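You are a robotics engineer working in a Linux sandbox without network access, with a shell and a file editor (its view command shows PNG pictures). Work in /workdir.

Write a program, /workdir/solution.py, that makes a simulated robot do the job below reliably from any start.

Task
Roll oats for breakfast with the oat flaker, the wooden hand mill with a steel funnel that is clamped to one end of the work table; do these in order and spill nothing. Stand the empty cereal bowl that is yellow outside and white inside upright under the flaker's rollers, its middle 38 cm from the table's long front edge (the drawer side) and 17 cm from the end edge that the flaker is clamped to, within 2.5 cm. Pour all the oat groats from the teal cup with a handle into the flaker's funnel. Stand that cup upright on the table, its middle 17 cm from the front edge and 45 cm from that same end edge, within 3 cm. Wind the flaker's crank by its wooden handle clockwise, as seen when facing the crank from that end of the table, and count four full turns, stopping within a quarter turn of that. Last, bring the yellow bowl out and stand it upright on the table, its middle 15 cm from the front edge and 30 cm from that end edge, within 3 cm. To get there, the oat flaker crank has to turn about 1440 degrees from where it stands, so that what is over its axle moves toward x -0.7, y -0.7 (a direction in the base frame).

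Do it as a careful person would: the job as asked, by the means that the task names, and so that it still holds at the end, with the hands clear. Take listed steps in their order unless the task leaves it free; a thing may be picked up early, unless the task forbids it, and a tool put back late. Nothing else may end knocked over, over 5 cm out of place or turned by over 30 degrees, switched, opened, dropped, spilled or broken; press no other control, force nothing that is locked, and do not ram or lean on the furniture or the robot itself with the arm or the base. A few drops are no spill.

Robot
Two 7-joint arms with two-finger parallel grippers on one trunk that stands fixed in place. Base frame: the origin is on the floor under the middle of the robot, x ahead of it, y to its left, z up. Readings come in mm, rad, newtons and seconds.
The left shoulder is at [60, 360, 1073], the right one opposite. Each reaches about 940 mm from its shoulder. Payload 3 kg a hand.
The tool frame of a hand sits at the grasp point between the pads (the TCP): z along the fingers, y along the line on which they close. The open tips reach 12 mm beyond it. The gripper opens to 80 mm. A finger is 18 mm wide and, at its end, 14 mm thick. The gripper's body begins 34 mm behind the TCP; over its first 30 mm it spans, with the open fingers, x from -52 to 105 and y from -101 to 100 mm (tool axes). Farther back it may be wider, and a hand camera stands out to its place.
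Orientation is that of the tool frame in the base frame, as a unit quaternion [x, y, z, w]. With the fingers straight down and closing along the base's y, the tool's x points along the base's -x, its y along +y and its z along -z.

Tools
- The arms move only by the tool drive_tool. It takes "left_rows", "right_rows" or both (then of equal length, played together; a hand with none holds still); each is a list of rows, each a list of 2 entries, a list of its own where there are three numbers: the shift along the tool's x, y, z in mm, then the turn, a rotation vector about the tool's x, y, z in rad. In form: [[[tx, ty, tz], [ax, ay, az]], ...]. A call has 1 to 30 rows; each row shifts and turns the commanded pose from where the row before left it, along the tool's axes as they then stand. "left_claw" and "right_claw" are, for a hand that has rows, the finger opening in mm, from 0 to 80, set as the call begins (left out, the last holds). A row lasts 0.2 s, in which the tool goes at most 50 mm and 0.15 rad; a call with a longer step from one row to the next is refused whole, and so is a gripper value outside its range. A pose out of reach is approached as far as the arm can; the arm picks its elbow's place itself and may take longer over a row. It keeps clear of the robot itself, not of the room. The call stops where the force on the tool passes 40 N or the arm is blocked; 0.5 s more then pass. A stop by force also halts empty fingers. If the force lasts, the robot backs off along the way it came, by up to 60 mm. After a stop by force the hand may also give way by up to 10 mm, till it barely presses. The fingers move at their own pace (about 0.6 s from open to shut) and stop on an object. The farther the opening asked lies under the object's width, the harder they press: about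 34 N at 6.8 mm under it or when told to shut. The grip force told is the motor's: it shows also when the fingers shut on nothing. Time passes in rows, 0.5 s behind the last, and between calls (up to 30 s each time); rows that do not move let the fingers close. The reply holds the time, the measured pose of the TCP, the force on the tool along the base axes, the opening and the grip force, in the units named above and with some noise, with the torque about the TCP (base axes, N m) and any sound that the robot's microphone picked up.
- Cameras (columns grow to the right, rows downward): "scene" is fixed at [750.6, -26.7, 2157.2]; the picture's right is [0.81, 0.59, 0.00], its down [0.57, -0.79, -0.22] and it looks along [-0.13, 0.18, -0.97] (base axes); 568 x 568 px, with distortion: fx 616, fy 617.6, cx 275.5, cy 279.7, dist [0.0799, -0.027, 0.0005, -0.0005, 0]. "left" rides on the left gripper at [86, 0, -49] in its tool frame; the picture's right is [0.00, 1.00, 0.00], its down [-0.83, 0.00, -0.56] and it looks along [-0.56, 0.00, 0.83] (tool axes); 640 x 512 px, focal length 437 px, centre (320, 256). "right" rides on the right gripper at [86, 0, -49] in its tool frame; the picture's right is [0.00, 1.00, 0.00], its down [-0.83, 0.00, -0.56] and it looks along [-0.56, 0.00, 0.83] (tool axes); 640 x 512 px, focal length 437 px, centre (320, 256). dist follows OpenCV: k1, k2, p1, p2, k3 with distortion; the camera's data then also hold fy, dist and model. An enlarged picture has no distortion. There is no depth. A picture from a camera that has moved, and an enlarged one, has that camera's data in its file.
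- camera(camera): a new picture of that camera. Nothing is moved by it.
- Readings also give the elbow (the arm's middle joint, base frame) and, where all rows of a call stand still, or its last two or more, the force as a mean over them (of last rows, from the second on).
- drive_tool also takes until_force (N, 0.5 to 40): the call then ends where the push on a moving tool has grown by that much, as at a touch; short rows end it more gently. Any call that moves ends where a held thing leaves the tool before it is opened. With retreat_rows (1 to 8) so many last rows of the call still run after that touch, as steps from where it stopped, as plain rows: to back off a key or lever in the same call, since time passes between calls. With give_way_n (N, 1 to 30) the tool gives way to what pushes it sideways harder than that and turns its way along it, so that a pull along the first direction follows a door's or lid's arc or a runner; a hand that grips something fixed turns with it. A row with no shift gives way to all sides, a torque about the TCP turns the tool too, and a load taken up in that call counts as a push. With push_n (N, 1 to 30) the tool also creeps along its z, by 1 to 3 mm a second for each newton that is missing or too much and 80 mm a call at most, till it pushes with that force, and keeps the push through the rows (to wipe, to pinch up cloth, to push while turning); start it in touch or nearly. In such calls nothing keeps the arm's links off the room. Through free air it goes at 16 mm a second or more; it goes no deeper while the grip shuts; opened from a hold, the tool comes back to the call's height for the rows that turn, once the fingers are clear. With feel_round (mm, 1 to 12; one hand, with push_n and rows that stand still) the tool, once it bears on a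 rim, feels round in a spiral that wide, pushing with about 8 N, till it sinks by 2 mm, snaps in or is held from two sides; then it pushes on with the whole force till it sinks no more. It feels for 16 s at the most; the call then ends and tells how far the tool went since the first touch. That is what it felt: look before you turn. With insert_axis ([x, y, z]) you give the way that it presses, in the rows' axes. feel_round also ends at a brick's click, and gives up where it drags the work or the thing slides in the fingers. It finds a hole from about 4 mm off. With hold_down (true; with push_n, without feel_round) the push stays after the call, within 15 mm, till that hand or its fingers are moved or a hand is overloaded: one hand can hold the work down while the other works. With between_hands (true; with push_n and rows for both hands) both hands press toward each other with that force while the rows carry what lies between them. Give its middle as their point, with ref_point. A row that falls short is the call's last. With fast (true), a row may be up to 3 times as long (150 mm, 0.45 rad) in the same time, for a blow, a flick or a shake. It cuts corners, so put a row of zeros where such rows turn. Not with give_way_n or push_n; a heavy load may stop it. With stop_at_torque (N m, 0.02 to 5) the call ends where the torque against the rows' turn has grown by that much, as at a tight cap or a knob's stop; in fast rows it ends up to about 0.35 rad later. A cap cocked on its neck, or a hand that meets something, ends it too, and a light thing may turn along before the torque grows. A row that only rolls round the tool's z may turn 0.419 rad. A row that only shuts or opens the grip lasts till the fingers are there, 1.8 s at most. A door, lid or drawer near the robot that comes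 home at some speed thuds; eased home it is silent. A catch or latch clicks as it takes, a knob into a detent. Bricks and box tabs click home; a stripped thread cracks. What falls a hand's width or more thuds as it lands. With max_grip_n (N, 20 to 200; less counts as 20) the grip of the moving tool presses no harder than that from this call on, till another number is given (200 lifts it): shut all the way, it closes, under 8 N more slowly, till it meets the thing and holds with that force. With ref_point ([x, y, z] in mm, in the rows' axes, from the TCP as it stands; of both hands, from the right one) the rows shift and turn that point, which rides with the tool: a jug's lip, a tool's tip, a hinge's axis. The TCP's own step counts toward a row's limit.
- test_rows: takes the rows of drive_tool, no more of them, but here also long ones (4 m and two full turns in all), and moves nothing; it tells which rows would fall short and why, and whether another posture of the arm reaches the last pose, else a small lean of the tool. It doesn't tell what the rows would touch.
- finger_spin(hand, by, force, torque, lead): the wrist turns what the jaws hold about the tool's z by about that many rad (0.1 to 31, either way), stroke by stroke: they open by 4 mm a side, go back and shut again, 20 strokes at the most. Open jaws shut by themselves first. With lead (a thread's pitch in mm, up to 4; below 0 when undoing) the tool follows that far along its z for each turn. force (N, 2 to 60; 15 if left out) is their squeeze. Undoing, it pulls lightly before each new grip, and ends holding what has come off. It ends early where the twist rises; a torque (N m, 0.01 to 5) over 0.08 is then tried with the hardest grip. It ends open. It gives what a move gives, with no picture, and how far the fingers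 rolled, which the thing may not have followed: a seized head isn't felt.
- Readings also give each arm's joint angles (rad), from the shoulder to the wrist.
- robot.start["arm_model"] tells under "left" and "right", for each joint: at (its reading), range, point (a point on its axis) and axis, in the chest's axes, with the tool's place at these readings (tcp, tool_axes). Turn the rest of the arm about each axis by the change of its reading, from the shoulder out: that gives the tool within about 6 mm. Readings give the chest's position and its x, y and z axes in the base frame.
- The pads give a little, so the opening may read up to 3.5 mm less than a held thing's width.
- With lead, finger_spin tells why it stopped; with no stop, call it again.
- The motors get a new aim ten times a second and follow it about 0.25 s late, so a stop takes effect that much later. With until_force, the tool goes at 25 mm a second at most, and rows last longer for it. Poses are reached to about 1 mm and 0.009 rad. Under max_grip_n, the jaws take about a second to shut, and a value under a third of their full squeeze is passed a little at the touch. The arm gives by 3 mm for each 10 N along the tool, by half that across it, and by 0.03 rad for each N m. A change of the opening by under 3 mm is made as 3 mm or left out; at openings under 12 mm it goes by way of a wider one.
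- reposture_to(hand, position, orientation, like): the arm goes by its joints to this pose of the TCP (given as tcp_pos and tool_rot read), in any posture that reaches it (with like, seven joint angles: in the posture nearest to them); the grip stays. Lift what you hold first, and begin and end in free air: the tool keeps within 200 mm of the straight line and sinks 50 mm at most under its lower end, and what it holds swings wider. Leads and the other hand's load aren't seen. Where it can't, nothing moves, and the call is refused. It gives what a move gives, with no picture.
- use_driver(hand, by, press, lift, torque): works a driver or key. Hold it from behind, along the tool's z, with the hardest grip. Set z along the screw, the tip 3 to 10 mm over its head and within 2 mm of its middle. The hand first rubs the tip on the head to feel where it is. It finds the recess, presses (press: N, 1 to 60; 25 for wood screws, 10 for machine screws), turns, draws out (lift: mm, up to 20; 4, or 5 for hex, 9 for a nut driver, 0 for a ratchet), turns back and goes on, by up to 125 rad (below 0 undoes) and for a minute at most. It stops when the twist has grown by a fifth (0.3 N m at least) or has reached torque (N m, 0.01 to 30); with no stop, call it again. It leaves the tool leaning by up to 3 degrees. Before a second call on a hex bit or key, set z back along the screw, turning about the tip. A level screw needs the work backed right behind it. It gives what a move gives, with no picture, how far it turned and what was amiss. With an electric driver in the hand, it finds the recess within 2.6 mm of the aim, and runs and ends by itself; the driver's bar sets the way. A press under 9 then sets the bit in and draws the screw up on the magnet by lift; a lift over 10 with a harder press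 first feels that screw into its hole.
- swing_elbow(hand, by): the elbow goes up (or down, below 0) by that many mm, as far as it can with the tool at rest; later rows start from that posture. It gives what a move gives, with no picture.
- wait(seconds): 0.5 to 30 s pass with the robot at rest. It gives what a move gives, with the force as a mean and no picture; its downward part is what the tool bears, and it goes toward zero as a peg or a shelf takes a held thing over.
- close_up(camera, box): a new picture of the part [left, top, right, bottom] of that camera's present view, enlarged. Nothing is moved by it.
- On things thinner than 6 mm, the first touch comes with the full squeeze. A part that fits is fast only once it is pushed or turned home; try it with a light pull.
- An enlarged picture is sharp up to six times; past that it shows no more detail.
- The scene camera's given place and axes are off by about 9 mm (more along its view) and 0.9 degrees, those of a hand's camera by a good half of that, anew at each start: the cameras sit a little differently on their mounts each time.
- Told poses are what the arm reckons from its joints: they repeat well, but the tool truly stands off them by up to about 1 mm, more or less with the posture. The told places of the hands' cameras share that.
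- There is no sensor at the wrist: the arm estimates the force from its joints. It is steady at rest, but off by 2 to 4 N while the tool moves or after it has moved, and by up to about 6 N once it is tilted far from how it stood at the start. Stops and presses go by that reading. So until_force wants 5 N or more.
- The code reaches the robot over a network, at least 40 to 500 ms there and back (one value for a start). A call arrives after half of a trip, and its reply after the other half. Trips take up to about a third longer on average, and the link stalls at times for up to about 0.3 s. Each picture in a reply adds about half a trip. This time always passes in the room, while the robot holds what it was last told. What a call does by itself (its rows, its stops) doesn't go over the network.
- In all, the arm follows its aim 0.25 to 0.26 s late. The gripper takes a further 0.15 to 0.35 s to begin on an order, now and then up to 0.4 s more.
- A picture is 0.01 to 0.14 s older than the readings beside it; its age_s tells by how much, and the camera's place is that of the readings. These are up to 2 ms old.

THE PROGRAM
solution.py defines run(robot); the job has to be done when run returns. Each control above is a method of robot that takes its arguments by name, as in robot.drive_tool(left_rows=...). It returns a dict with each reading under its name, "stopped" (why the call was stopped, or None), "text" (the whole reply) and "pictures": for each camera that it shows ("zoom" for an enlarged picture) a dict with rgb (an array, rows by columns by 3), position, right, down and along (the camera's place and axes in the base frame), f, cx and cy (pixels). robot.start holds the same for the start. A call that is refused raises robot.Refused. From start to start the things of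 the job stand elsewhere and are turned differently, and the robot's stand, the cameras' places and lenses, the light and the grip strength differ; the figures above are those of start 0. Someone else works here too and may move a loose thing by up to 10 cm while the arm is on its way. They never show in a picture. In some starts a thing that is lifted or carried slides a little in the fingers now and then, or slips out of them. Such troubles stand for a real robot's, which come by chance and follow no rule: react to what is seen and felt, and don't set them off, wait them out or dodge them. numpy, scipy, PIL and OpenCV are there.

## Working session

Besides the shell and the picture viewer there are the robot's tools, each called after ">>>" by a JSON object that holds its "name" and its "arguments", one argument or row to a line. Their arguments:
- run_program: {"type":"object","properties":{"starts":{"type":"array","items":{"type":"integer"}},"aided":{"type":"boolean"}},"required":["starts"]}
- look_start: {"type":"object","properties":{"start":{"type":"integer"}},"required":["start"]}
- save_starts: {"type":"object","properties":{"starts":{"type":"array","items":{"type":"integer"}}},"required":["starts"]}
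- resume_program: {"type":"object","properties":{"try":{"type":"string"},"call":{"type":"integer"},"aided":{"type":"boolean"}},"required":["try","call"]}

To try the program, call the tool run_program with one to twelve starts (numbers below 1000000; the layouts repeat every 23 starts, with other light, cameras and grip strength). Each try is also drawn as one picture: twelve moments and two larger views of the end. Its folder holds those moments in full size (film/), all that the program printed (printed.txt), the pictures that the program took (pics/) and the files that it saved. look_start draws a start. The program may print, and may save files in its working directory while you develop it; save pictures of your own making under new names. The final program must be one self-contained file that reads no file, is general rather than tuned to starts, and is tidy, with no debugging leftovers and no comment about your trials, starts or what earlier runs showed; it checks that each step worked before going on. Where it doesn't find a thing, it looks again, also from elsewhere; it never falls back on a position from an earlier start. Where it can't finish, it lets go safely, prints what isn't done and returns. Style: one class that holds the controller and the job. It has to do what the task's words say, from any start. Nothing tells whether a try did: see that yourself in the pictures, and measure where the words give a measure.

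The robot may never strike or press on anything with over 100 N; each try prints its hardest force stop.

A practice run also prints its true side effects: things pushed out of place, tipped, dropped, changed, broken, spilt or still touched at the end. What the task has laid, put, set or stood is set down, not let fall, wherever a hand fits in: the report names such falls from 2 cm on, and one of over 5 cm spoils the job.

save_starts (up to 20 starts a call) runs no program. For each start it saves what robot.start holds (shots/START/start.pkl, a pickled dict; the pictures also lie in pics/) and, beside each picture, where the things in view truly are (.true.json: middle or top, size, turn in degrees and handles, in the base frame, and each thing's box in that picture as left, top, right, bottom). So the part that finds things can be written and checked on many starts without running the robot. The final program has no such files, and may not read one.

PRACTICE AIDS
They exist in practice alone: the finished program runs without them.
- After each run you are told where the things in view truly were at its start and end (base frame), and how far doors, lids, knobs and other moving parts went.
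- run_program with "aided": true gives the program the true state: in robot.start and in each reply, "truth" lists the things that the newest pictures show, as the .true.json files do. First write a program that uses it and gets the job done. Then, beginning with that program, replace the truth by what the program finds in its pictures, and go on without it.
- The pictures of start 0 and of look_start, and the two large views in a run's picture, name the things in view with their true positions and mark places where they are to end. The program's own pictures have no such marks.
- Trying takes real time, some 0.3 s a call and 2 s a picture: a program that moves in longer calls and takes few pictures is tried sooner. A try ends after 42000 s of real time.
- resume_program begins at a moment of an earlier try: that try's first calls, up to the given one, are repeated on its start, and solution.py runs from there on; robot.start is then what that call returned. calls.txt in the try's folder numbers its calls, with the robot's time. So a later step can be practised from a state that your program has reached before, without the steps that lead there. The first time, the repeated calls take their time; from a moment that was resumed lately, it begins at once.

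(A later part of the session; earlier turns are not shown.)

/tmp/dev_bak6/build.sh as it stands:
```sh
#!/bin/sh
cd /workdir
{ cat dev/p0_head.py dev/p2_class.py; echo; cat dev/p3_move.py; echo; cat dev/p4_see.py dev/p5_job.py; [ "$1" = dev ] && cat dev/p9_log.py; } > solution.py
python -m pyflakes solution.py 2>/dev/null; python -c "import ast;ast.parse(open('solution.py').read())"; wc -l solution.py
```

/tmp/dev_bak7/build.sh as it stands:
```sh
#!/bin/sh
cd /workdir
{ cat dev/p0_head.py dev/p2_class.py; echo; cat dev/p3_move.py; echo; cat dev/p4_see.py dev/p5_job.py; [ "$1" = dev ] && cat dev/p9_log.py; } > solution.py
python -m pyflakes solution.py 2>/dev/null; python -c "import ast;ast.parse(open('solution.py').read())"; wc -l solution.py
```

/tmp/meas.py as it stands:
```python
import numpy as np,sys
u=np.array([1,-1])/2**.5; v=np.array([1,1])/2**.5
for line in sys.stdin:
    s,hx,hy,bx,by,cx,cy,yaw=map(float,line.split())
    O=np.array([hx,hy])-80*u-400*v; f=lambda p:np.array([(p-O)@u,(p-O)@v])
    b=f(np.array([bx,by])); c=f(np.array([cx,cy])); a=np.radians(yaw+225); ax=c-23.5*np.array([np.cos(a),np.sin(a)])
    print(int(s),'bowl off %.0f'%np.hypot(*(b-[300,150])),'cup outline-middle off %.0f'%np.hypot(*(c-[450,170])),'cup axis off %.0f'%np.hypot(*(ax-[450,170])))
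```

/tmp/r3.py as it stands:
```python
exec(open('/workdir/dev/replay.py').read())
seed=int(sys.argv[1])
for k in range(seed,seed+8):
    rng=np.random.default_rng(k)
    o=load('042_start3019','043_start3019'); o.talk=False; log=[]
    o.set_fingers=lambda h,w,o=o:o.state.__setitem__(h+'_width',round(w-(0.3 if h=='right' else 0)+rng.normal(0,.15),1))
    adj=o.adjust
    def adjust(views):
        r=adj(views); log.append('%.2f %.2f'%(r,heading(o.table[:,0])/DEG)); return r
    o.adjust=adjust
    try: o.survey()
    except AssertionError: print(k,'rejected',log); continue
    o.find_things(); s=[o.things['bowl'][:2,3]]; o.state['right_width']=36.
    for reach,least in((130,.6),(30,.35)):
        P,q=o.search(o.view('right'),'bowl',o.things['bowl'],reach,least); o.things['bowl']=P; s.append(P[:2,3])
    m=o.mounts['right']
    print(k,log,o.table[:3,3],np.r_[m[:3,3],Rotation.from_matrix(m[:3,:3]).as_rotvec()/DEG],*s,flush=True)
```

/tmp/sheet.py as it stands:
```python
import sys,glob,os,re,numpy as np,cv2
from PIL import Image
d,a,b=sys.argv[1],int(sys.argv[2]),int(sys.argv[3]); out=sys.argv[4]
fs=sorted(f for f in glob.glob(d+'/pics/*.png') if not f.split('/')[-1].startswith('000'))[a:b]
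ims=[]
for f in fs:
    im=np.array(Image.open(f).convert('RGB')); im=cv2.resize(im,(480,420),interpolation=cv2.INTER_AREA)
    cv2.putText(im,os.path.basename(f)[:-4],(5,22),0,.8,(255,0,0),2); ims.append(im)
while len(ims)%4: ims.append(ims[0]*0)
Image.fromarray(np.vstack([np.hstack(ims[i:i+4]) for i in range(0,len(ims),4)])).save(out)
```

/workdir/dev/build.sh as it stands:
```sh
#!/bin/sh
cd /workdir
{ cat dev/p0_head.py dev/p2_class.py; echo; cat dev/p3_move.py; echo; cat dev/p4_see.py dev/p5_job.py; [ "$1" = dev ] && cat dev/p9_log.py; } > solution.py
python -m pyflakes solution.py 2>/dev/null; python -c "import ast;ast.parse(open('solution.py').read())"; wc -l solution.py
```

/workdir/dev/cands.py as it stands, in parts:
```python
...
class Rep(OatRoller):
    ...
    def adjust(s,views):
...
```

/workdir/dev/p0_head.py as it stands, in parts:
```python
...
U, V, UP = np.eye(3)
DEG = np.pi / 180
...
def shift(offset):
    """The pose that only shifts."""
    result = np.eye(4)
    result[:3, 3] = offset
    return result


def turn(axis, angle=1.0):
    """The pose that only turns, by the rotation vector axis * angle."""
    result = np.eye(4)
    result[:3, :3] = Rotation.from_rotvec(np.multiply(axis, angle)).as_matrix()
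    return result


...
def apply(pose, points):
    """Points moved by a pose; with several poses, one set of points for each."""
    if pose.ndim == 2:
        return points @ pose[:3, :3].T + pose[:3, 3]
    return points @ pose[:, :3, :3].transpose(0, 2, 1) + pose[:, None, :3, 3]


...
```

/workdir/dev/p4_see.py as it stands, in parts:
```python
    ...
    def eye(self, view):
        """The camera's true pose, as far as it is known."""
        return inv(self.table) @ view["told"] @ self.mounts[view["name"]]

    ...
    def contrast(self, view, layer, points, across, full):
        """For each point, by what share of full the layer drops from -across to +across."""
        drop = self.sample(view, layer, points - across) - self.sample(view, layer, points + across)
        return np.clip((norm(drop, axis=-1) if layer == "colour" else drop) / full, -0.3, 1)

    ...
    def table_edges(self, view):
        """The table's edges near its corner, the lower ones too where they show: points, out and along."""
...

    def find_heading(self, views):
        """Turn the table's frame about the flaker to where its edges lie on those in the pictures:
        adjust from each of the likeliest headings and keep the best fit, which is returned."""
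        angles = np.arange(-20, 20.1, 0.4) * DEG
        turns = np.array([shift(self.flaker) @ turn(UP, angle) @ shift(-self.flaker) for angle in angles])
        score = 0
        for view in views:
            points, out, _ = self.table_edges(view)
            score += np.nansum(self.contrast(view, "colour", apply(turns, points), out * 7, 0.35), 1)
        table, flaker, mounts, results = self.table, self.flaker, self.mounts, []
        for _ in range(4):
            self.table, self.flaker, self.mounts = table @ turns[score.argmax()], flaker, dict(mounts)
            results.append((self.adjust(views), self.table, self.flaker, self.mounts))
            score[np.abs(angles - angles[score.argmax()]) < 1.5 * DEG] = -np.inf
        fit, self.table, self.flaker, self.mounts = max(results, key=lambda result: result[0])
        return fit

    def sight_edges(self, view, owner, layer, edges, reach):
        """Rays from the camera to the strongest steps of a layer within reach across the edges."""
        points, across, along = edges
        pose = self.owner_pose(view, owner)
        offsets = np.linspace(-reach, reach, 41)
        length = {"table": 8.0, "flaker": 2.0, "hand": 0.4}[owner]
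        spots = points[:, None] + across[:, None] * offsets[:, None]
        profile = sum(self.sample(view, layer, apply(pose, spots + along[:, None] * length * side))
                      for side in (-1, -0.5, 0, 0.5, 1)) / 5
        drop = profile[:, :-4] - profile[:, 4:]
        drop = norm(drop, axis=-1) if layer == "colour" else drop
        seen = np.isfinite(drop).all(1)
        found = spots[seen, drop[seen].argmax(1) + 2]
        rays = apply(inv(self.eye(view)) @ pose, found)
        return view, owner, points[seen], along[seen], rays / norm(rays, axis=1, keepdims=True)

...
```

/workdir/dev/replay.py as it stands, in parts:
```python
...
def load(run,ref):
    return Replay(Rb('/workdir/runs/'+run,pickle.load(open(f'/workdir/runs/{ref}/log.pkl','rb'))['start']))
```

```bash
cd /workdir && cp dev/p4_see.py /tmp/p4_see_v24.py && python - <<'EOF'
p='/workdir/dev/p4_see.py'; s=open(p).read()
old=s[s.index('    def find_heading(self, views):'):s.index('    def sight_edges(')]
new='''    def edges_show(self, views, poses, width):
        """How strongly the table's edges show in the views, with the table moved by each of the poses."""
        score = 0
        for view in views:
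            points, out, _ = self.table_edges(view)
            score += np.nansum(self.contrast(view, "colour", apply(poses, points), out * width, 0.35), -1)
        return score

    def find_heading(self, views):
        """Turn the table's frame about the flaker to where its edges lie on those in the pictures:
        adjust from each of the likeliest headings and keep the strongest edges. Returns their fit."""
        angles = np.arange(-20, 20.1, 0.4) * DEG
        turns = np.array([shift(self.flaker) @ turn(UP, angle) @ shift(-self.flaker) for angle in angles])
        score = self.edges_show(views, turns, 7)
        table, flaker, mounts, results = self.table, self.flaker, self.mounts, []
        for _ in range(4):
            self.table, self.flaker, self.mounts = table @ turns[score.argmax()], flaker, dict(mounts)
            fit = self.adjust(views)
            results.append((self.edges_show(views, np.eye(4), 2), fit, self.table, self.flaker, self.mounts))
            score[np.abs(angles - angles[score.argmax()]) < 1.5 * DEG] = -np.inf
        _, fit, self.table, self.flaker, self.mounts = max(results, key=lambda result: result[0])
        return fit

'''
open(p,'w').write(s.replace(old,new))
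EOF
export OMP_NUM_THREADS=1; for p in 0 1; do (python dev/cands.py $p 0 0 0 /tmp/c/d > /tmp/c/d$p.txt 2>&1; python dev/cands.py $p 1 1 1 /tmp/c/e > /tmp/c/e$p.txt 2>&1; python dev/cands.py $p 1.5 1 2 /tmp/c/f > /tmp/c/f$p.txt 2>&1) & done; wait; wc -l /tmp/c/[def]*.txt
```

```text
Still running in the background as job /tmp/bash_jobs.1000/1084429dc7e4 (pid 18272).
```

```bash
cd /workdir && cat > /tmp/an3.py <<'EOF'
exec(open('/tmp/an.py').read().split('for s in sys.argv')[0])
def per(c): return np.array([np.nanmean(np.concatenate([np.clip(g[2].astype(float)/.35,-.3,1) for i,m,o,g in c['G'] if m==n and o=='table'])) for n in('scene','right','left')])
for s in sys.argv[1:]:
    rows=sum((pickle.load(open(f,'rb')) for f in glob.glob(f'/tmp/c/{s}?.pkl')),[])
    ok=[r for r in rows if r['ok']]
    err=np.array([r['c'][-1]['err'] for r in ok]); P=np.array([per(r['c'][-1]) for r in ok])
    print(s,len(rows),'accepted at once',len(ok),'err pct',np.percentile(err,[50,90,99,100]),'weakest hand cam pct',np.percentile(P[:,1:].min(1),[0,1,5,50]))
    for r in rows:
        if not r['c']: print('   no fit',r['run']); continue
        c=r['c'][-1]
        if not r['ok'] or c['err']>6.5 or per(c)[1:].min()<.7:
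            print('  ',r['run'],r['ok'],len(r['c']),'fit %.2f err %.1f'%(c['fit'],c['err']),per(c),'R',c['mounts']['right'][3:],'L',c['mounts']['left'][3:])
EOF
python /tmp/an3.py d e f
```

```text
d 161 accepted at once 158 err pct [2.63 4.01 6.04 6.76] weakest hand cam pct [0.57 0.64 0.77 0.85]
   041_start3009 True 5 fit 0.82 err 2.7 [0.75 0.84 0.65] R [-0.6   0.05  0.43] L [-0.3  -0.07  0.08]
   022_start174 False 5 fit 0.50 err 6.1 [0.77 0.93 0.88] R [1.11 0.05 0.27] L [0.19 0.03 0.04]
   022_start133 True 5 fit 0.80 err 6.8 [0.54 0.61 0.8 ] R [-0.39  0.18  0.1 ] L [-0.21 -0.09  0.37]
   018_start133 True 5 fit 0.68 err 6.3 [0.52 0.57 0.79] R [-0.5   0.18  0.21] L [-0.17 -0.13  0.26]
   013_start30 False 5 fit 0.58 err 3.7 [0.86 0.91 0.89] R [0.97 0.45 0.23] L [-0.41  0.07  0.07]
   013_start28 False 5 fit 0.67 err 2.5 [0.86 0.69 0.93] R [ 0.06 -0.79 -0.72] L [-0.52 -0.14 -0.26]
e 161 accepted at once 149 err pct [2.51 4.08 5.41 6.06] weakest hand cam pct [0.6  0.62 0.69 0.8 ]
   042_start3016 True 5 fit 0.68 err 1.8 [0.75 0.83 0.7 ] R [-0.61 -0.14 -0.17] L [ 0.44 -1.11 -0.51]
   042_start3014 False 5 fit 0.67 err 1.7 [0.8  0.96 0.83] R [-0.12 -0.2  -0.32] L [ 0.18 -0.07  0.68]
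   038_start2102 True 5 fit 0.80 err 1.9 [0.88 0.88 0.66] R [ 0.37  0.64 -0.15] L [-0.02  0.03  0.18]
   037_start2048 True 5 fit 0.72 err 2.3 [0.9  0.84 0.7 ] R [ 0.04  0.2  -0.5 ] L [-0.27  0.18  0.52]
   022_start174 False 4 fit 0.44 err 5.4 [0.45 0.93 0.92] R [ 1.29 -0.24 -0.03] L [ 0.24  0.68 -0.15]
   022_start168 False 5 fit 0.62 err 2.3 [0.81 0.93 0.88] R [ 0.19 -0.37  0.27] L [-0.31  0.91  0.59]
   018_start136 True 5 fit 0.82 err 3.1 [0.86 0.64 0.87] R [-0.83 -0.14 -0.29] L [-0.11 -0.05 -0.01]
   018_start116 False 5 fit 0.68 err 2.9 [0.85 0.94 0.83] R [-0.06 -0.35 -0.33] L [ 0.15  0.68 -0.1 ]
   018_start107 True 5 fit 0.83 err 2.1 [0.85 0.91 0.69] R [-0.07 -0.21  0.04] L [-0.13 -0.42  0.09]
   017_start107 True 5 fit 0.83 err 2.3 [0.85 0.88 0.69] R [-0.05 -0.24  0.03] L [-0.13 -0.43  0.11]
   015_start48 True 5 fit 0.83 err 3.2 [0.9  0.64 0.84] R [-0.19 -0.56  0.12] L [-0.5   0.07  0.26]
   013_start30 False 5 fit 0.62 err 4.0 [0.8 0.9 0.9] R [1.57 0.68 0.12] L [-0.44  0.25  0.1 ]
   013_start28 False 5 fit 0.56 err 5.9 [0.83 0.48 0.8 ] R [0.34 0.42 0.7 ] L [-0.92  0.03 -0.37]
   012_start9 True 5 fit 0.77 err 3.6 [0.92 0.84 0.6 ] R [-0.73  0.38  0.29] L [-0.26  0.22 -0.09]
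   010_start4 True 5 fit 0.81 err 2.3 [0.94 0.69 0.88] R [-0.06 -0.29 -0.53] L [-0.66 -0.6  -0.37]
   010_start15 False 5 fit 0.62 err 1.5 [0.89 0.94 0.72] R [ 0.01 -0.02 -0.43] L [ 0.37 -0.34  0.19]
   041_start3011 False 5 fit 0.68 err 3.2 [0.37 0.88 0.84] R [-0.28 -0.37  0.44] L [-0.47  0.02 -0.21]
   no fit 041_start3009
   015_start68 False 5 fit 0.65 err 3.4 [0.69 0.93 0.89] R [0.46 0.19 0.01] L [-0.06 -0.26  0.03]
   012_start15 False 5 fit 0.68 err 0.6 [0.89 0.94 0.78] R [ 0.03 -0.14 -0.22] L [ 0.2  -0.39  0.22]
   010_start9 True 5 fit 0.75 err 3.7 [0.92 0.83 0.6 ] R [-0.72  0.38  0.25] L [-0.22  0.22 -0.1 ]
   008_start15 False 5 fit 0.55 err 1.3 [0.89 0.94 0.73] R [ 0.01 -0.05 -0.35] L [ 0.33 -0.34  0.2 ]
f 161 accepted at once 152 err pct [ 2.54  4.17  8.62 11.33] weakest hand cam pct [0.59 0.66 0.71 0.81]
   042_start3016 True 5 fit 0.68 err 2.2 [0.69 0.83 0.66] R [0.68 0.06 0.19] L [ 0.28 -0.64 -0.38]
   028_start1009 False 5 fit 0.68 err 3.4 [0.61 0.85 0.8 ] R [ 0.   -0.19 -0.48] L [-0.49  0.09  0.31]
   022_start174 False 4 fit 0.54 err 4.0 [0.75 0.5  0.72] R [ 0.75 -0.17 -0.33] L [ 0.29 -0.24  0.3 ]
   018_start107 True 5 fit 0.83 err 10.9 [0.85 0.91 0.72] R [-0.44 -0.32  0.46] L [ 0.11 -0.4   0.44]
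   017_start107 True 5 fit 0.84 err 11.3 [0.85 0.87 0.72] R [-0.45 -0.33  0.44] L [ 0.11 -0.3   0.42]
   013_start34 False 5 fit 0.67 err 3.5 [0.85 0.85 0.67] R [ 0.22  1.04 -0.51] L [-0.73  0.81  0.11]
   013_start30 False 5 fit 0.50 err 3.3 [0.86 0.77 0.87] R [ 0.02 -0.21  0.43] L [-0.18  0.32  1.16]
   013_start28 False 5 fit 0.60 err 4.7 [0.84 0.87 0.82] R [ 1.12  0.79 -0.58] L [ 0.08  0.26 -0.71]
   013_start24 False 5 fit 0.60 err 1.9 [0.49 0.91 0.82] R [-0.09 -0.41 -0.45] L [-0.1   1.04  0.77]
   012_start13 False 5 fit 0.54 err 2.3 [0.85 0.91 0.9 ] R [ 0.9   0.73 -0.03] L [ 0.29  0.77 -0.05]
   042_start3017 True 5 fit 0.80 err 2.1 [0.75 0.82 0.65] R [ 0.13 -0.17  0.81] L [-0.95  0.09  0.55]
   041_start3009 True 5 fit 0.71 err 2.2 [0.46 0.59 0.64] R [-1.21  0.44  0.43] L [ 0.47  0.1  -0.08]
   018_start118 False 5 fit 0.67 err 3.3 [0.75 0.9  0.7 ] R [-0.51 -0.1  -0.29] L [-1.01  1.2  -0.32]
   018_start115 True 5 fit 0.85 err 1.6 [0.9  0.92 0.69] R [-0.73  0.32  0.03] L [-0.38 -0.22  0.51]
   010_start9 False 5 fit 0.65 err 5.1 [0.89 0.68 0.82] R [-1.23  0.42  0.11] L [ 0.21 -0.05  0.21]
```

```bash
cd /workdir && export OMP_NUM_THREADS=1; python /tmp/r3.py 2 | cut -c1-220 > /tmp/o1 & grep -h -E '042_start30(19|23)' /tmp/c/d?.txt; wait; cat /tmp/o1; sh dev/build.sh && cp solution.py /tmp/solution_v25.py && diff /tmp/solution_v24.py solution.py; awk 'length>120' solution.py | wc -l
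```

```text
042_start3023 True ['0.77/3.2', '0.77/3.1', '0.81/9.0', '0.74/10.0', '0.77/3.1']
042_start3019 True ['0.78/4.0', '0.79/3.9', '0.78/4.0', '0.83/3.1', '0.84/3.8']
2 ['0.78 -44.84', '0.79 -44.85', '0.77 -44.84', '0.85 -45.38', '0.84 -44.86'] [ 377.1 -118.6  899.6] [-2.4 -2.   2.9  0.2  0.7 -0.3] [199.  163.5] [200.5 160. ] [200.5 159.5]
3 ['0.77 -44.82', '0.79 -44.83', '0.77 -44.82', '0.84 -45.41', '0.84 -44.84'] [ 377.1 -118.7  899.6] [-2.4 -1.8  3.3  0.2  0.7 -0.3] [199.  163.5] [201.5 159.5] [200.5 159.5]
4 ['0.77 -44.83', '0.78 -44.84', '0.80 -44.85', '0.55 -48.78', '0.84 -44.85'] [ 376.9 -118.6  899.5] [-2.4 -2.1  2.7  0.2  0.7 -0.3] [199.  163.5] [201. 160.] [200. 160.]
5 ['0.78 -44.82', '0.79 -44.84', '0.78 -44.83', '0.65 -47.16', '0.84 -44.84'] [ 377.  -118.7  899.6] [-2.4 -1.9  3.   0.2  0.7 -0.3] [198.5 163.5] [201. 160.] [200.5 159.5]
6 ['0.78 -44.84', '0.77 -44.83', '0.79 -44.85', '0.52 -47.92', '0.84 -44.85'] [ 376.9 -118.6  899.5] [-2.4 -2.3  2.2  0.2  0.7 -0.3] [199.  163.5] [201. 160.] [200. 160.]
7 ['0.78 -44.84', '0.79 -44.84', '0.77 -44.83', '0.86 -45.35', '0.84 -44.86'] [ 377.  -118.6  899.6] [-2.4 -2.1  2.7  0.2  0.7 -0.3] [199.  163.5] [201. 160.] [200. 160.]
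8 ['0.78 -44.83', '0.79 -44.83', '0.78 -44.84', '0.85 -45.40', '0.84 -44.85'] [ 377.  -118.6  899.6] [-2.4 -1.9  3.   0.2  0.7 -0.3] [199.  163.5] [201. 160.] [200.5 159.5]
9 ['0.78 -44.83', '0.79 -44.83', '0.78 -44.84', '0.87 -45.39', '0.84 -44.84'] [ 377.  -118.6  899.6] [-2.4 -2.1  2.7  0.2  0.7 -0.3] [198.5 163.5] [201. 160.] [200.5 159.5]
1478 solution.py
884a885,892
>     def edges_show(self, views, poses, width):
>         """How strongly the table's edges show in the views, with the table moved by each of the poses."""
>         score = 0
>         for view in views:
>             points, out, _ = self.table_edges(view)
>             score += np.nansum(self.contrast(view, "colour", apply(poses, points), out * width, 0.35), -1)
>         return score
> 
887c895
<         adjust from each of the likeliest headings and keep the best fit, which is returned."""
---
>         adjust from each of the likeliest headings and keep the strongest edges. Returns their fit."""
890,893c898
<         score = 0
<         for view in views:
<             points, out, _ = self.table_edges(view)
<             score += np.nansum(self.contrast(view, "colour", apply(turns, points), out * 7, 0.35), 1)
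---
>         score = self.edges_show(views, turns, 7)
897c902,903
<             results.append((self.adjust(views), self.table, self.flaker, self.mounts))
---
>             fit = self.adjust(views)
>             results.append((self.edges_show(views, np.eye(4), 2), fit, self.table, self.flaker, self.mounts))
899c905
<         fit, self.table, self.flaker, self.mounts = max(results, key=lambda result: result[0])
---
>         _, fit, self.table, self.flaker, self.mounts = max(results, key=lambda result: result[0])
0
```

>>> {"name": "run_program", "arguments": {
  "starts": [3024,3025,3026,3027,3028,3029,3030,3031,3032,3033,3034,3035],
  "aided": false
}}

```text
start 3024: the program ran to its end; ended at 447 s after 229 calls; force stops 0; side effects: none; picture: runs/044_start3024/film.png
truly, at the start (base frame, mm): cereal bowl middle [505.0, -85.0, 930.0], turned 26.0 degrees; work table top [1259.0, -509.0, 900.0], turned -45.0 degrees; groat scoop middle [751.0, -162.0, 935.0], turned -135.0 degrees; oat flaker hopper middle [643.0, 106.0, 1171.0], turned -135.0 degrees; oat flaker crank middle [546.0, 202.0, 1014.0], turned to 0.0 degrees (shut 0.0, open 360.0)
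truly, at the end (base frame, mm): cereal bowl middle [625.0, -227.0, 930.0], turned -8.0 degrees; groat scoop middle [749.0, -309.0, 935.0], turned -129.0 degrees; oat flaker hopper middle [643.0, 106.0, 1171.0], turned -135.0 degrees; oat flaker crank middle [546.0, 203.0, 1014.0], turned to 1440.8 degrees (shut 0.0, open 360.0)
truly, parts that move: oat flaker crank turns from 0 (shut) to 360 (open) degrees: 0 at the start, 0 to 1440.8 on the way, 1440.8 at the end; left work table drawer slides from 0 (shut) to 429 (open) mm: 0 at the start, 0 to 0 on the way, 0 at the end
Done: the oats are rolled, and the cup and the bowl stand at their places.

start 3025: the program ran to its end; ended at 467 s after 241 calls; force stops 0; side effects: none; picture: runs/044_start3025/film.png
truly, at the start (base frame, mm): cereal bowl middle [562.0, -78.0, 930.0], turned 46.0 degrees; work table top [1329.0, -438.0, 900.0], turned -45.0 degrees; groat scoop middle [672.0, -280.0, 935.0], turned -135.0 degrees; oat flaker hopper middle [714.0, 177.0, 1171.0], turned -135.0 degrees; oat flaker crank middle [616.0, 273.0, 1014.0], turned to 0.0 degrees (shut 0.0, open 360.0)
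truly, at the end (base frame, mm): cereal bowl middle [696.0, -156.0, 930.0], turned 27.0 degrees; groat scoop middle [826.0, -242.0, 935.0], turned -147.0 degrees; oat flaker hopper middle [714.0, 177.0, 1171.0], turned -135.0 degrees; oat flaker crank middle [617.0, 273.0, 1014.0], turned to 1440.3 degrees (shut 0.0, open 360.0)
truly, parts that move: oat flaker crank turns from 0 (shut) to 360 (open) degrees: 0 at the start, 0 to 1440.3 on the way, 1440.3 at the end; left work table drawer slides from 0 (shut) to 429 (open) mm: 0 at the start, 0 to 0 on the way, 0 at the end
Done: the oats are rolled, and the cup and the bowl stand at their places.

start 3026: the program ran to its end; ended at 460 s after 231 calls; force stops 0; side effects: none; picture: runs/044_start3026/film.png
truly, at the start (base frame, mm): cereal bowl middle [502.0, -99.0, 930.0], turned 144.0 degrees; work table top [1188.0, -438.0, 900.0], turned -45.0 degrees; groat scoop middle [703.0, -408.0, 935.0], turned -135.0 degrees; oat flaker hopper middle [573.0, 177.0, 1171.0], turned -135.0 degrees; oat flaker crank middle [475.0, 273.0, 1014.0], turned to 0.0 degrees (shut 0.0, open 360.0)
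truly, at the end (base frame, mm): cereal bowl middle [549.0, -155.0, 930.0], turned 116.0 degrees; groat scoop middle [677.0, -238.0, 935.0], turned -106.0 degrees; oat flaker hopper middle [573.0, 177.0, 1171.0], turned -135.0 degrees; oat flaker crank middle [476.0, 274.0, 1014.0], turned to 1441.4 degrees (shut 0.0, open 360.0)
truly, parts that move: oat flaker crank turns from 0 (shut) to 360 (open) degrees: 0 at the start, 0 to 1441.4 on the way, 1441.4 at the end; left work table drawer slides from 0 (shut) to 429 (open) mm: 0 at the start, 0 to 0 on the way, 0 at the end
Done: the oats are rolled, and the cup and the bowl stand at their places.

start 3027: the program ran to its end; ended at 541 s after 253 calls; force stops 0; side effects: none; picture: runs/044_start3027/film.png
truly, at the start (base frame, mm): cereal bowl middle [655.0, 109.0, 930.0], turned 153.0 degrees; work table top [1329.0, -297.0, 900.0], turned -45.0 degrees; groat scoop middle [794.0, 17.0, 935.0], turned -135.0 degrees; oat flaker hopper middle [714.0, 318.0, 1171.0], turned -135.0 degrees; oat flaker crank middle [616.0, 415.0, 1014.0], turned to 0.0 degrees (shut 0.0, open 360.0)
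truly, at the end (base frame, mm): cereal bowl middle [695.0, -18.0, 930.0], turned 147.0 degrees; groat scoop middle [826.0, -111.0, 935.0], turned 153.0 degrees; oat flaker hopper middle [714.0, 318.0, 1171.0], turned -135.0 degrees; oat flaker crank middle [617.0, 415.0, 1014.0], turned to 1441.0 degrees (shut 0.0, open 360.0)
truly, parts that move: oat flaker crank turns from 0 (shut) to 360 (open) degrees: 0 at the start, 0 to 1441 on the way, 1441 at the end; left work table drawer slides from 0 (shut) to 429 (open) mm: 0 at the start, 0 to 0 on the way, 0 at the end
Done: the oats are rolled, and the cup and the bowl stand at their places.

start 3028: the program ran to its end; ended at 585 s after 258 calls; force stops 0; side effects: none; picture: runs/044_start3028/film.png
truly, at the start (base frame, mm): cereal bowl middle [337.0, -57.0, 930.0], turned 31.0 degrees; work table top [1117.0, -509.0, 900.0], turned -45.0 degrees; groat scoop middle [589.0, -128.0, 935.0], turned -135.0 degrees; oat flaker hopper middle [502.0, 106.0, 1171.0], turned -135.0 degrees; oat flaker crank middle [404.0, 202.0, 1014.0], turned to 0.0 degrees (shut 0.0, open 360.0)
truly, at the end (base frame, mm): cereal bowl middle [475.0, -227.0, 930.0], turned -14.0 degrees; work table top [1117.0, -509.0, 900.0], turned -45.0 degrees; groat scoop middle [610.0, -327.0, 935.0], turned 131.0 degrees; oat flaker hopper middle [502.0, 106.0, 1171.0], turned -135.0 degrees; oat flaker crank middle [405.0, 203.0, 1014.0], turned to 1440.8 degrees (shut 0.0, open 360.0)
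truly, parts that move: oat flaker crank turns from 0 (shut) to 360 (open) degrees: 0 at the start, 0 to 1440.8 on the way, 1440.8 at the end; left work table drawer slides from 0 (shut) to 429 (open) mm: 0 at the start, 0 to 0 on the way, 0 at the end
Done: the oats are rolled, and the cup and the bowl stand at their places.

start 3029: the program ran to its end; ended at 600 s after 253 calls; force stops 0; side effects: none; picture: runs/044_start3029/film.png
truly, at the start (base frame, mm): cereal bowl middle [578.0, 23.0, 930.0], turned 150.0 degrees; work table top [1259.0, -368.0, 900.0], turned -45.0 degrees; groat scoop middle [735.0, -245.0, 935.0], turned -135.0 degrees; oat flaker hopper middle [643.0, 247.0, 1171.0], turned -135.0 degrees; oat flaker crank middle [546.0, 344.0, 1014.0], turned to 0.0 degrees (shut 0.0, open 360.0)
truly, at the end (base frame, mm): cereal bowl middle [619.0, -82.0, 930.0], turned 133.0 degrees; groat scoop middle [753.0, -177.0, 935.0], turned 154.0 degrees; oat flaker hopper middle [643.0, 247.0, 1171.0], turned -135.0 degrees; oat flaker crank middle [547.0, 345.0, 1014.0], turned to 1441.5 degrees (shut 0.0, open 360.0)
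truly, parts that move: oat flaker crank turns from 0 (shut) to 360 (open) degrees: 0 at the start, 0 to 1441.5 on the way, 1441.5 at the end; left work table drawer slides from 0 (shut) to 429 (open) mm: 0 at the start, 0 to 0 on the way, 0 at the end
Done: the oats are rolled, and the cup and the bowl stand at their places.

start 3030: the program ran to its end; ended at 508 s after 231 calls; force stops 0; side effects: none; picture: runs/044_start3030/film.png
truly, at the start (base frame, mm): cereal bowl middle [506.0, -127.0, 930.0], turned 131.0 degrees; work table top [1188.0, -438.0, 900.0], turned -45.0 degrees; groat scoop middle [611.0, -232.0, 935.0], turned -135.0 degrees; oat flaker hopper middle [573.0, 177.0, 1171.0], turned -135.0 degrees; oat flaker crank middle [475.0, 273.0, 1014.0], turned to 0.0 degrees (shut 0.0, open 360.0)
truly, at the end (base frame, mm): cereal bowl middle [551.0, -156.0, 930.0], turned 135.0 degrees; work table top [1188.0, -438.0, 900.0], turned -45.0 degrees; groat scoop middle [675.0, -236.0, 935.0], turned -106.0 degrees; oat flaker hopper middle [573.0, 177.0, 1171.0], turned -135.0 degrees; oat flaker crank middle [477.0, 275.0, 1014.0], turned to 1442.2 degrees (shut 0.0, open 360.0)
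truly, parts that move: oat flaker crank turns from 0 (shut) to 360 (open) degrees: 0 at the start, 0 to 1442.2 on the way, 1442.2 at the end; left work table drawer slides from 0 (shut) to 429 (open) mm: 0 at the start, 0 to 0 on the way, 0 at the end
Done: the oats are rolled, and the cup and the bowl stand at their places.

start 3031: the program ran to its end; ended at 593 s after 288 calls; force stops 0; side effects: none; picture: runs/044_start3031/film.png
truly, at the start (base frame, mm): cereal bowl middle [548.0, -8.0, 930.0], turned -59.0 degrees; work table top [1329.0, -368.0, 900.0], turned -45.0 degrees; groat scoop middle [716.0, -260.0, 935.0], turned -135.0 degrees; oat flaker hopper middle [714.0, 247.0, 1171.0], turned -135.0 degrees; oat flaker crank middle [616.0, 344.0, 1014.0], turned to 0.0 degrees (shut 0.0, open 360.0)
truly, at the end (base frame, mm): cereal bowl middle [692.0, -85.0, 930.0], turned -91.0 degrees; work table top [1329.0, -368.0, 900.0], turned -45.0 degrees; groat scoop middle [820.0, -184.0, 935.0], turned 135.0 degrees; oat flaker hopper middle [714.0, 247.0, 1171.0], turned -135.0 degrees; oat flaker crank middle [616.0, 344.0, 1014.0], turned to 1439.8 degrees (shut 0.0, open 360.0)
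truly, parts that move: oat flaker crank turns from 0 (shut) to 360 (open) degrees: 0 at the start, 0 to 1439.8 on the way, 1439.8 at the end; left work table drawer slides from 0 (shut) to 429 (open) mm: 0 at the start, 0 to 0 on the way, 0 at the end
The cup has fallen over, and groats may have been spilt.
Done: the oats are rolled, and the cup and the bowl stand at their places.

start 3032: the program ran to its end; ended at 499 s after 252 calls; force stops 0; side effects: none; picture: runs/044_start3032/film.png
truly, at the start (base frame, mm): cereal bowl middle [588.0, -81.0, 930.0], turned -127.0 degrees; work table top [1329.0, -438.0, 900.0], turned -45.0 degrees; groat scoop middle [856.0, -302.0, 935.0], turned -135.0 degrees; oat flaker hopper middle [714.0, 177.0, 1171.0], turned -135.0 degrees; oat flaker crank middle [616.0, 273.0, 1014.0], turned to 0.0 degrees (shut 0.0, open 360.0)
truly, at the end (base frame, mm): cereal bowl middle [695.0, -151.0, 930.0], turned -117.0 degrees; groat scoop middle [828.0, -239.0, 935.0], turned -147.0 degrees; oat flaker hopper middle [714.0, 177.0, 1171.0], turned -135.0 degrees; oat flaker crank middle [617.0, 274.0, 1014.0], turned to 1441.4 degrees (shut 0.0, open 360.0)
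truly, parts that move: oat flaker crank turns from 0 (shut) to 360 (open) degrees: 0 at the start, 0 to 1441.4 on the way, 1441.4 at the end; left work table drawer slides from 0 (shut) to 429 (open) mm: 0 at the start, 0 to 0 on the way, 0 at the end
Done: the oats are rolled, and the cup and the bowl stand at their places.

start 3033: the program ran to its end; ended at 579 s after 253 calls; force stops 0; side effects: none; picture: runs/044_start3033/film.png
truly, at the start (base frame, mm): cereal bowl middle [611.0, -58.0, 930.0], turned 139.0 degrees; work table top [1329.0, -368.0, 900.0], turned -45.0 degrees; groat scoop middle [835.0, -275.0, 935.0], turned -135.0 degrees; oat flaker hopper middle [714.0, 247.0, 1171.0], turned -135.0 degrees; oat flaker crank middle [616.0, 344.0, 1014.0], turned to 0.0 degrees (shut 0.0, open 360.0)
truly, at the end (base frame, mm): cereal bowl middle [692.0, -85.0, 930.0], turned 114.0 degrees; groat scoop middle [823.0, -183.0, 935.0], turned 151.0 degrees; oat flaker hopper middle [714.0, 247.0, 1171.0], turned -135.0 degrees; oat flaker crank middle [616.0, 343.0, 1014.0], turned to 1439.2 degrees (shut 0.0, open 360.0)
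truly, parts that move: oat flaker crank turns from 0 (shut) to 360 (open) degrees: 0 at the start, 0 to 1439.2 on the way, 1439.2 at the end; left work table drawer slides from 0 (shut) to 429 (open) mm: 0 at the start, 0 to 0 on the way, 0 at the end; door lever turns from 0 (shut) to 40 (open) degrees: -0 at the start, -0 to -0 on the way, -0 at the end
Done: the oats are rolled, and the cup and the bowl stand at their places.

start 3034: the program ran to its end; ended at 472 s after 230 calls; force stops 0; side effects: none; picture: runs/044_start3034/film.png
truly, at the start (base frame, mm): cereal bowl middle [532.0, -44.0, 930.0], turned 128.0 degrees; work table top [1259.0, -438.0, 900.0], turned -45.0 degrees; groat scoop middle [811.0, -284.0, 935.0], turned -135.0 degrees; oat flaker hopper middle [643.0, 177.0, 1171.0], turned -135.0 degrees; oat flaker crank middle [546.0, 273.0, 1014.0], turned to 0.0 degrees (shut 0.0, open 360.0)
truly, at the end (base frame, mm): cereal bowl middle [624.0, -154.0, 930.0], turned 99.0 degrees; groat scoop middle [750.0, -237.0, 935.0], turned -127.0 degrees; oat flaker hopper middle [643.0, 177.0, 1171.0], turned -135.0 degrees; oat flaker crank middle [546.0, 273.0, 1014.0], turned to 1440.0 degrees (shut 0.0, open 360.0)
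truly, parts that move: oat flaker crank turns from 0 (shut) to 360 (open) degrees: 0 at the start, 0 to 1440 on the way, 1440 at the end; left work table drawer slides from 0 (shut) to 429 (open) mm: 0 at the start, 0 to 0 on the way, 0 at the end
Done: the oats are rolled, and the cup and the bowl stand at their places.

start 3035: the program ran to its end; ended at 577 s after 292 calls; force stops 0; side effects: none; picture: runs/044_start3035/film.png
truly, at the start (base frame, mm): cereal bowl middle [585.0, -176.0, 930.0], turned -131.0 degrees; work table top [1259.0, -509.0, 900.0], turned -45.0 degrees; groat scoop middle [731.0, -106.0, 935.0], turned -135.0 degrees; oat flaker hopper middle [643.0, 106.0, 1171.0], turned -135.0 degrees; oat flaker crank middle [546.0, 202.0, 1014.0], turned to 0.0 degrees (shut 0.0, open 360.0)
truly, at the end (base frame, mm): cereal bowl middle [619.0, -224.0, 930.0], turned -154.0 degrees; groat scoop middle [752.0, -319.0, 935.0], turned 176.0 degrees; oat flaker hopper middle [643.0, 106.0, 1171.0], turned -135.0 degrees; oat flaker crank middle [546.0, 203.0, 1014.0], turned to 1440.4 degrees (shut 0.0, open 360.0)
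truly, parts that move: oat flaker crank turns from 0 (shut) to 360 (open) degrees: 0 at the start, 0 to 1440.4 on the way, 1440.4 at the end; left work table drawer slides from 0 (shut) to 429 (open) mm: 0 at the start, 0 to 0 on the way, 0 at the end; door lever turns from 0 (shut) to 40 (open) degrees: -0 at the start, -0 to -0 on the way, -0 at the end
Done: the oats are rolled, and the cup and the bowl stand at their places.
```

```bash
cd /workdir && python /tmp/meas.py <<'EOF'
3024 643 106 625 -227 749 -309 -129
3025 714 177 696 -156 826 -242 -147
3026 573 177 549 -155 677 -238 -106
3027 714 318 695 -18 826 -111 153
3028 502 106 475 -227 610 -327 131
3029 643 247 619 -82 753 -177 154
3030 573 177 551 -156 675 -236 -106
3031 714 247 692 -85 820 -184 135
3032 714 177 695 -151 828 -239 -147
3033 714 247 692 -85 823 -183 151
3034 643 177 624 -154 750 -237 -127
3035 643 106 619 -224 752 -319 176
EOF
cat > /tmp/seq.py <<'EOF'
import glob,re,os,sys
for d in sorted(glob.glob(f'/workdir/runs/{sys.argv[1]}_*')):
    calls=[l.split() for l in open(d+'/calls.txt') if l.strip()]
    names=[os.path.basename(f).split('_')[1][0].upper() for f in sorted(glob.glob(d+'/pics/*.png')) if '/000_' not in f]
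    s=''; i=0
    for c in calls:
        if c[-1]=='camera': s+=names[i] if i<len(names) else '?'; i+=1
        else: s+={'drive_tool':'d','reposture_to':'.','wait':'w','test_rows':'t'}.get(c[-1],'?')
    s=re.sub(r'\.+','.',s); s=re.sub(r'(Sdddd){3,}',lambda m:'[%d strokes]'%(len(m[0])//5),s)
    print(d[-4:],s)
EOF
python /tmp/seq.py 044; python /tmp/sheet.py runs/044_start3031 14 34 /tmp/a.png; python /tmp/sheet.py runs/044_start3035 10 34 /tmp/b.png
```

```text
3024 bowl off 3 cup outline-middle off 12 cup axis off 12
3025 bowl off 3 cup outline-middle off 14 cup axis off 10
3026 bowl off 3 cup outline-middle off 11 cup axis off 13
3027 bowl off 4 cup outline-middle off 14 cup axis off 10
3028 bowl off 6 cup outline-middle off 13 cup axis off 11
3029 bowl off 4 cup outline-middle off 11 cup axis off 15
3030 bowl off 1 cup outline-middle off 12 cup axis off 12
3031 bowl off 1 cup outline-middle off 10 cup axis off 14
3032 bowl off 5 cup outline-middle off 17 cup axis off 7
3033 bowl off 1 cup outline-middle off 12 cup axis off 12
3034 bowl off 3 cup outline-middle off 13 cup axis off 10
3035 bowl off 4 cup outline-middle off 10 cup axis off 13
3024 dRdRRdLdLL.L.S.R.L.Sd.RdRdddddddR.SSd.RdRddRdRdddRtdddwdRddddddR.S.L.Sd.d[24 strokes]ddd.L.SSd.RdRdddddddR.SSS
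3025 dRdRRdLdLL.L.S.R.L.Sd.RdRd.Sd.RdRddddddddR.SSd.RdRddRdRdddRtdddwdRddddddR.S.L.Sd.d[24 strokes]ddd.L.SSd.RdRdddddddR.SSS
3026 dRdRRdLdLL.L.S.R.L.Sd.RdRdddddddR.SSd.RdRddRdRdddRtdddwdRddddddR.S.L.Sd.d[24 strokes]ddd.L.SSd.RdRdddddddR.SSS
3027 dRdRRdLdLL.L.S.R.L.Sd.RdRdddddddR.SSd.RdRdddddddR.Sd.LdLddLdLdddLtdddwdLddddddL.S.L.Sd.d[24 strokes]ddd.L.SSd.RdRdddddddR.SSS
3028 dRdRRdLdLL.L.S.R.L.Sd.RdRdddddddR.SSd.RdRdddddddR.Sd.LdLddLdLdddLtdddwdLddddddL.S.L.Sd.Sd.d[24 strokes]ddd.L.SSd.RdRdddddddR.SSS
3029 dRdRRdLdLL.L.S.R.L.Sd.RdRddddddddR.SSd.RdRddddd.Sd.LdLddLdLdddLtdddwdLddddddL.S.L.Sd.Sd.d[24 strokes]ddd.L.SSd.RdRdddddddR.SSS
3030 dRdRRdLdLL.L.S.R.L.Sd.RdRdddddddR.SSd.RdRddRdRdddRtdddwdRddddddR.S.L.Sd.d[24 strokes]ddd.L.SSd.RdRdddddddR.SSS
3031 dRdRRdLdLL.L.S.R.L.Sd.RdRdddddddddR.SSd.RdRdddddddR.Sd.LdLddLdLdd.Sd.LdLdddddddL.Sd.LdLddLdLdddLtdddwdLddddddL.S.L.Sd.d[24 strokes]ddd.L.SSd.RdRdddddddR.SSS
3032 dRdRRdLdLL.L.S.R.L.Sd.RdRdddddddR.Sd.RdRddddddddR.SSd.RdRddRdRdddRtdddwdRddddddR.S.L.Sd.d[24 strokes]ddd.L.SSd.RdRdddddddddR.SSS
3033 dRdRRdLdLL.L.S.R.L.Sd.RdRdddddddR.SSd.RdRdddddddR.Sd.LdLddLdLdddLtdddwdLddddddL.S.L.Sd.d[24 strokes]ddd.L.SSd.RdRdddddddR.SSS
3034 dRdRRdLdLL.L.S.R.L.Sd.RdRdddddddR.SSd.RdRddRdRdddRtdddwdRddddddR.S.L.Sd.d[24 strokes]ddd.L.SSd.RdRdddddddR.SSS
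3035 dRdRRdLdLL.L.S.R.L.Sd.Rd.Sd.RdRdddddddR.SSd.RdRdddddddR.Sd.RdRddRdRdd.Sd.RdRddRdRdd.Sd.RdRddRdRdddRtdddwdRddddddR.S.L.Sd.d[24 strokes]ddd.L.SSd.RdRdddddddR.SSS
```

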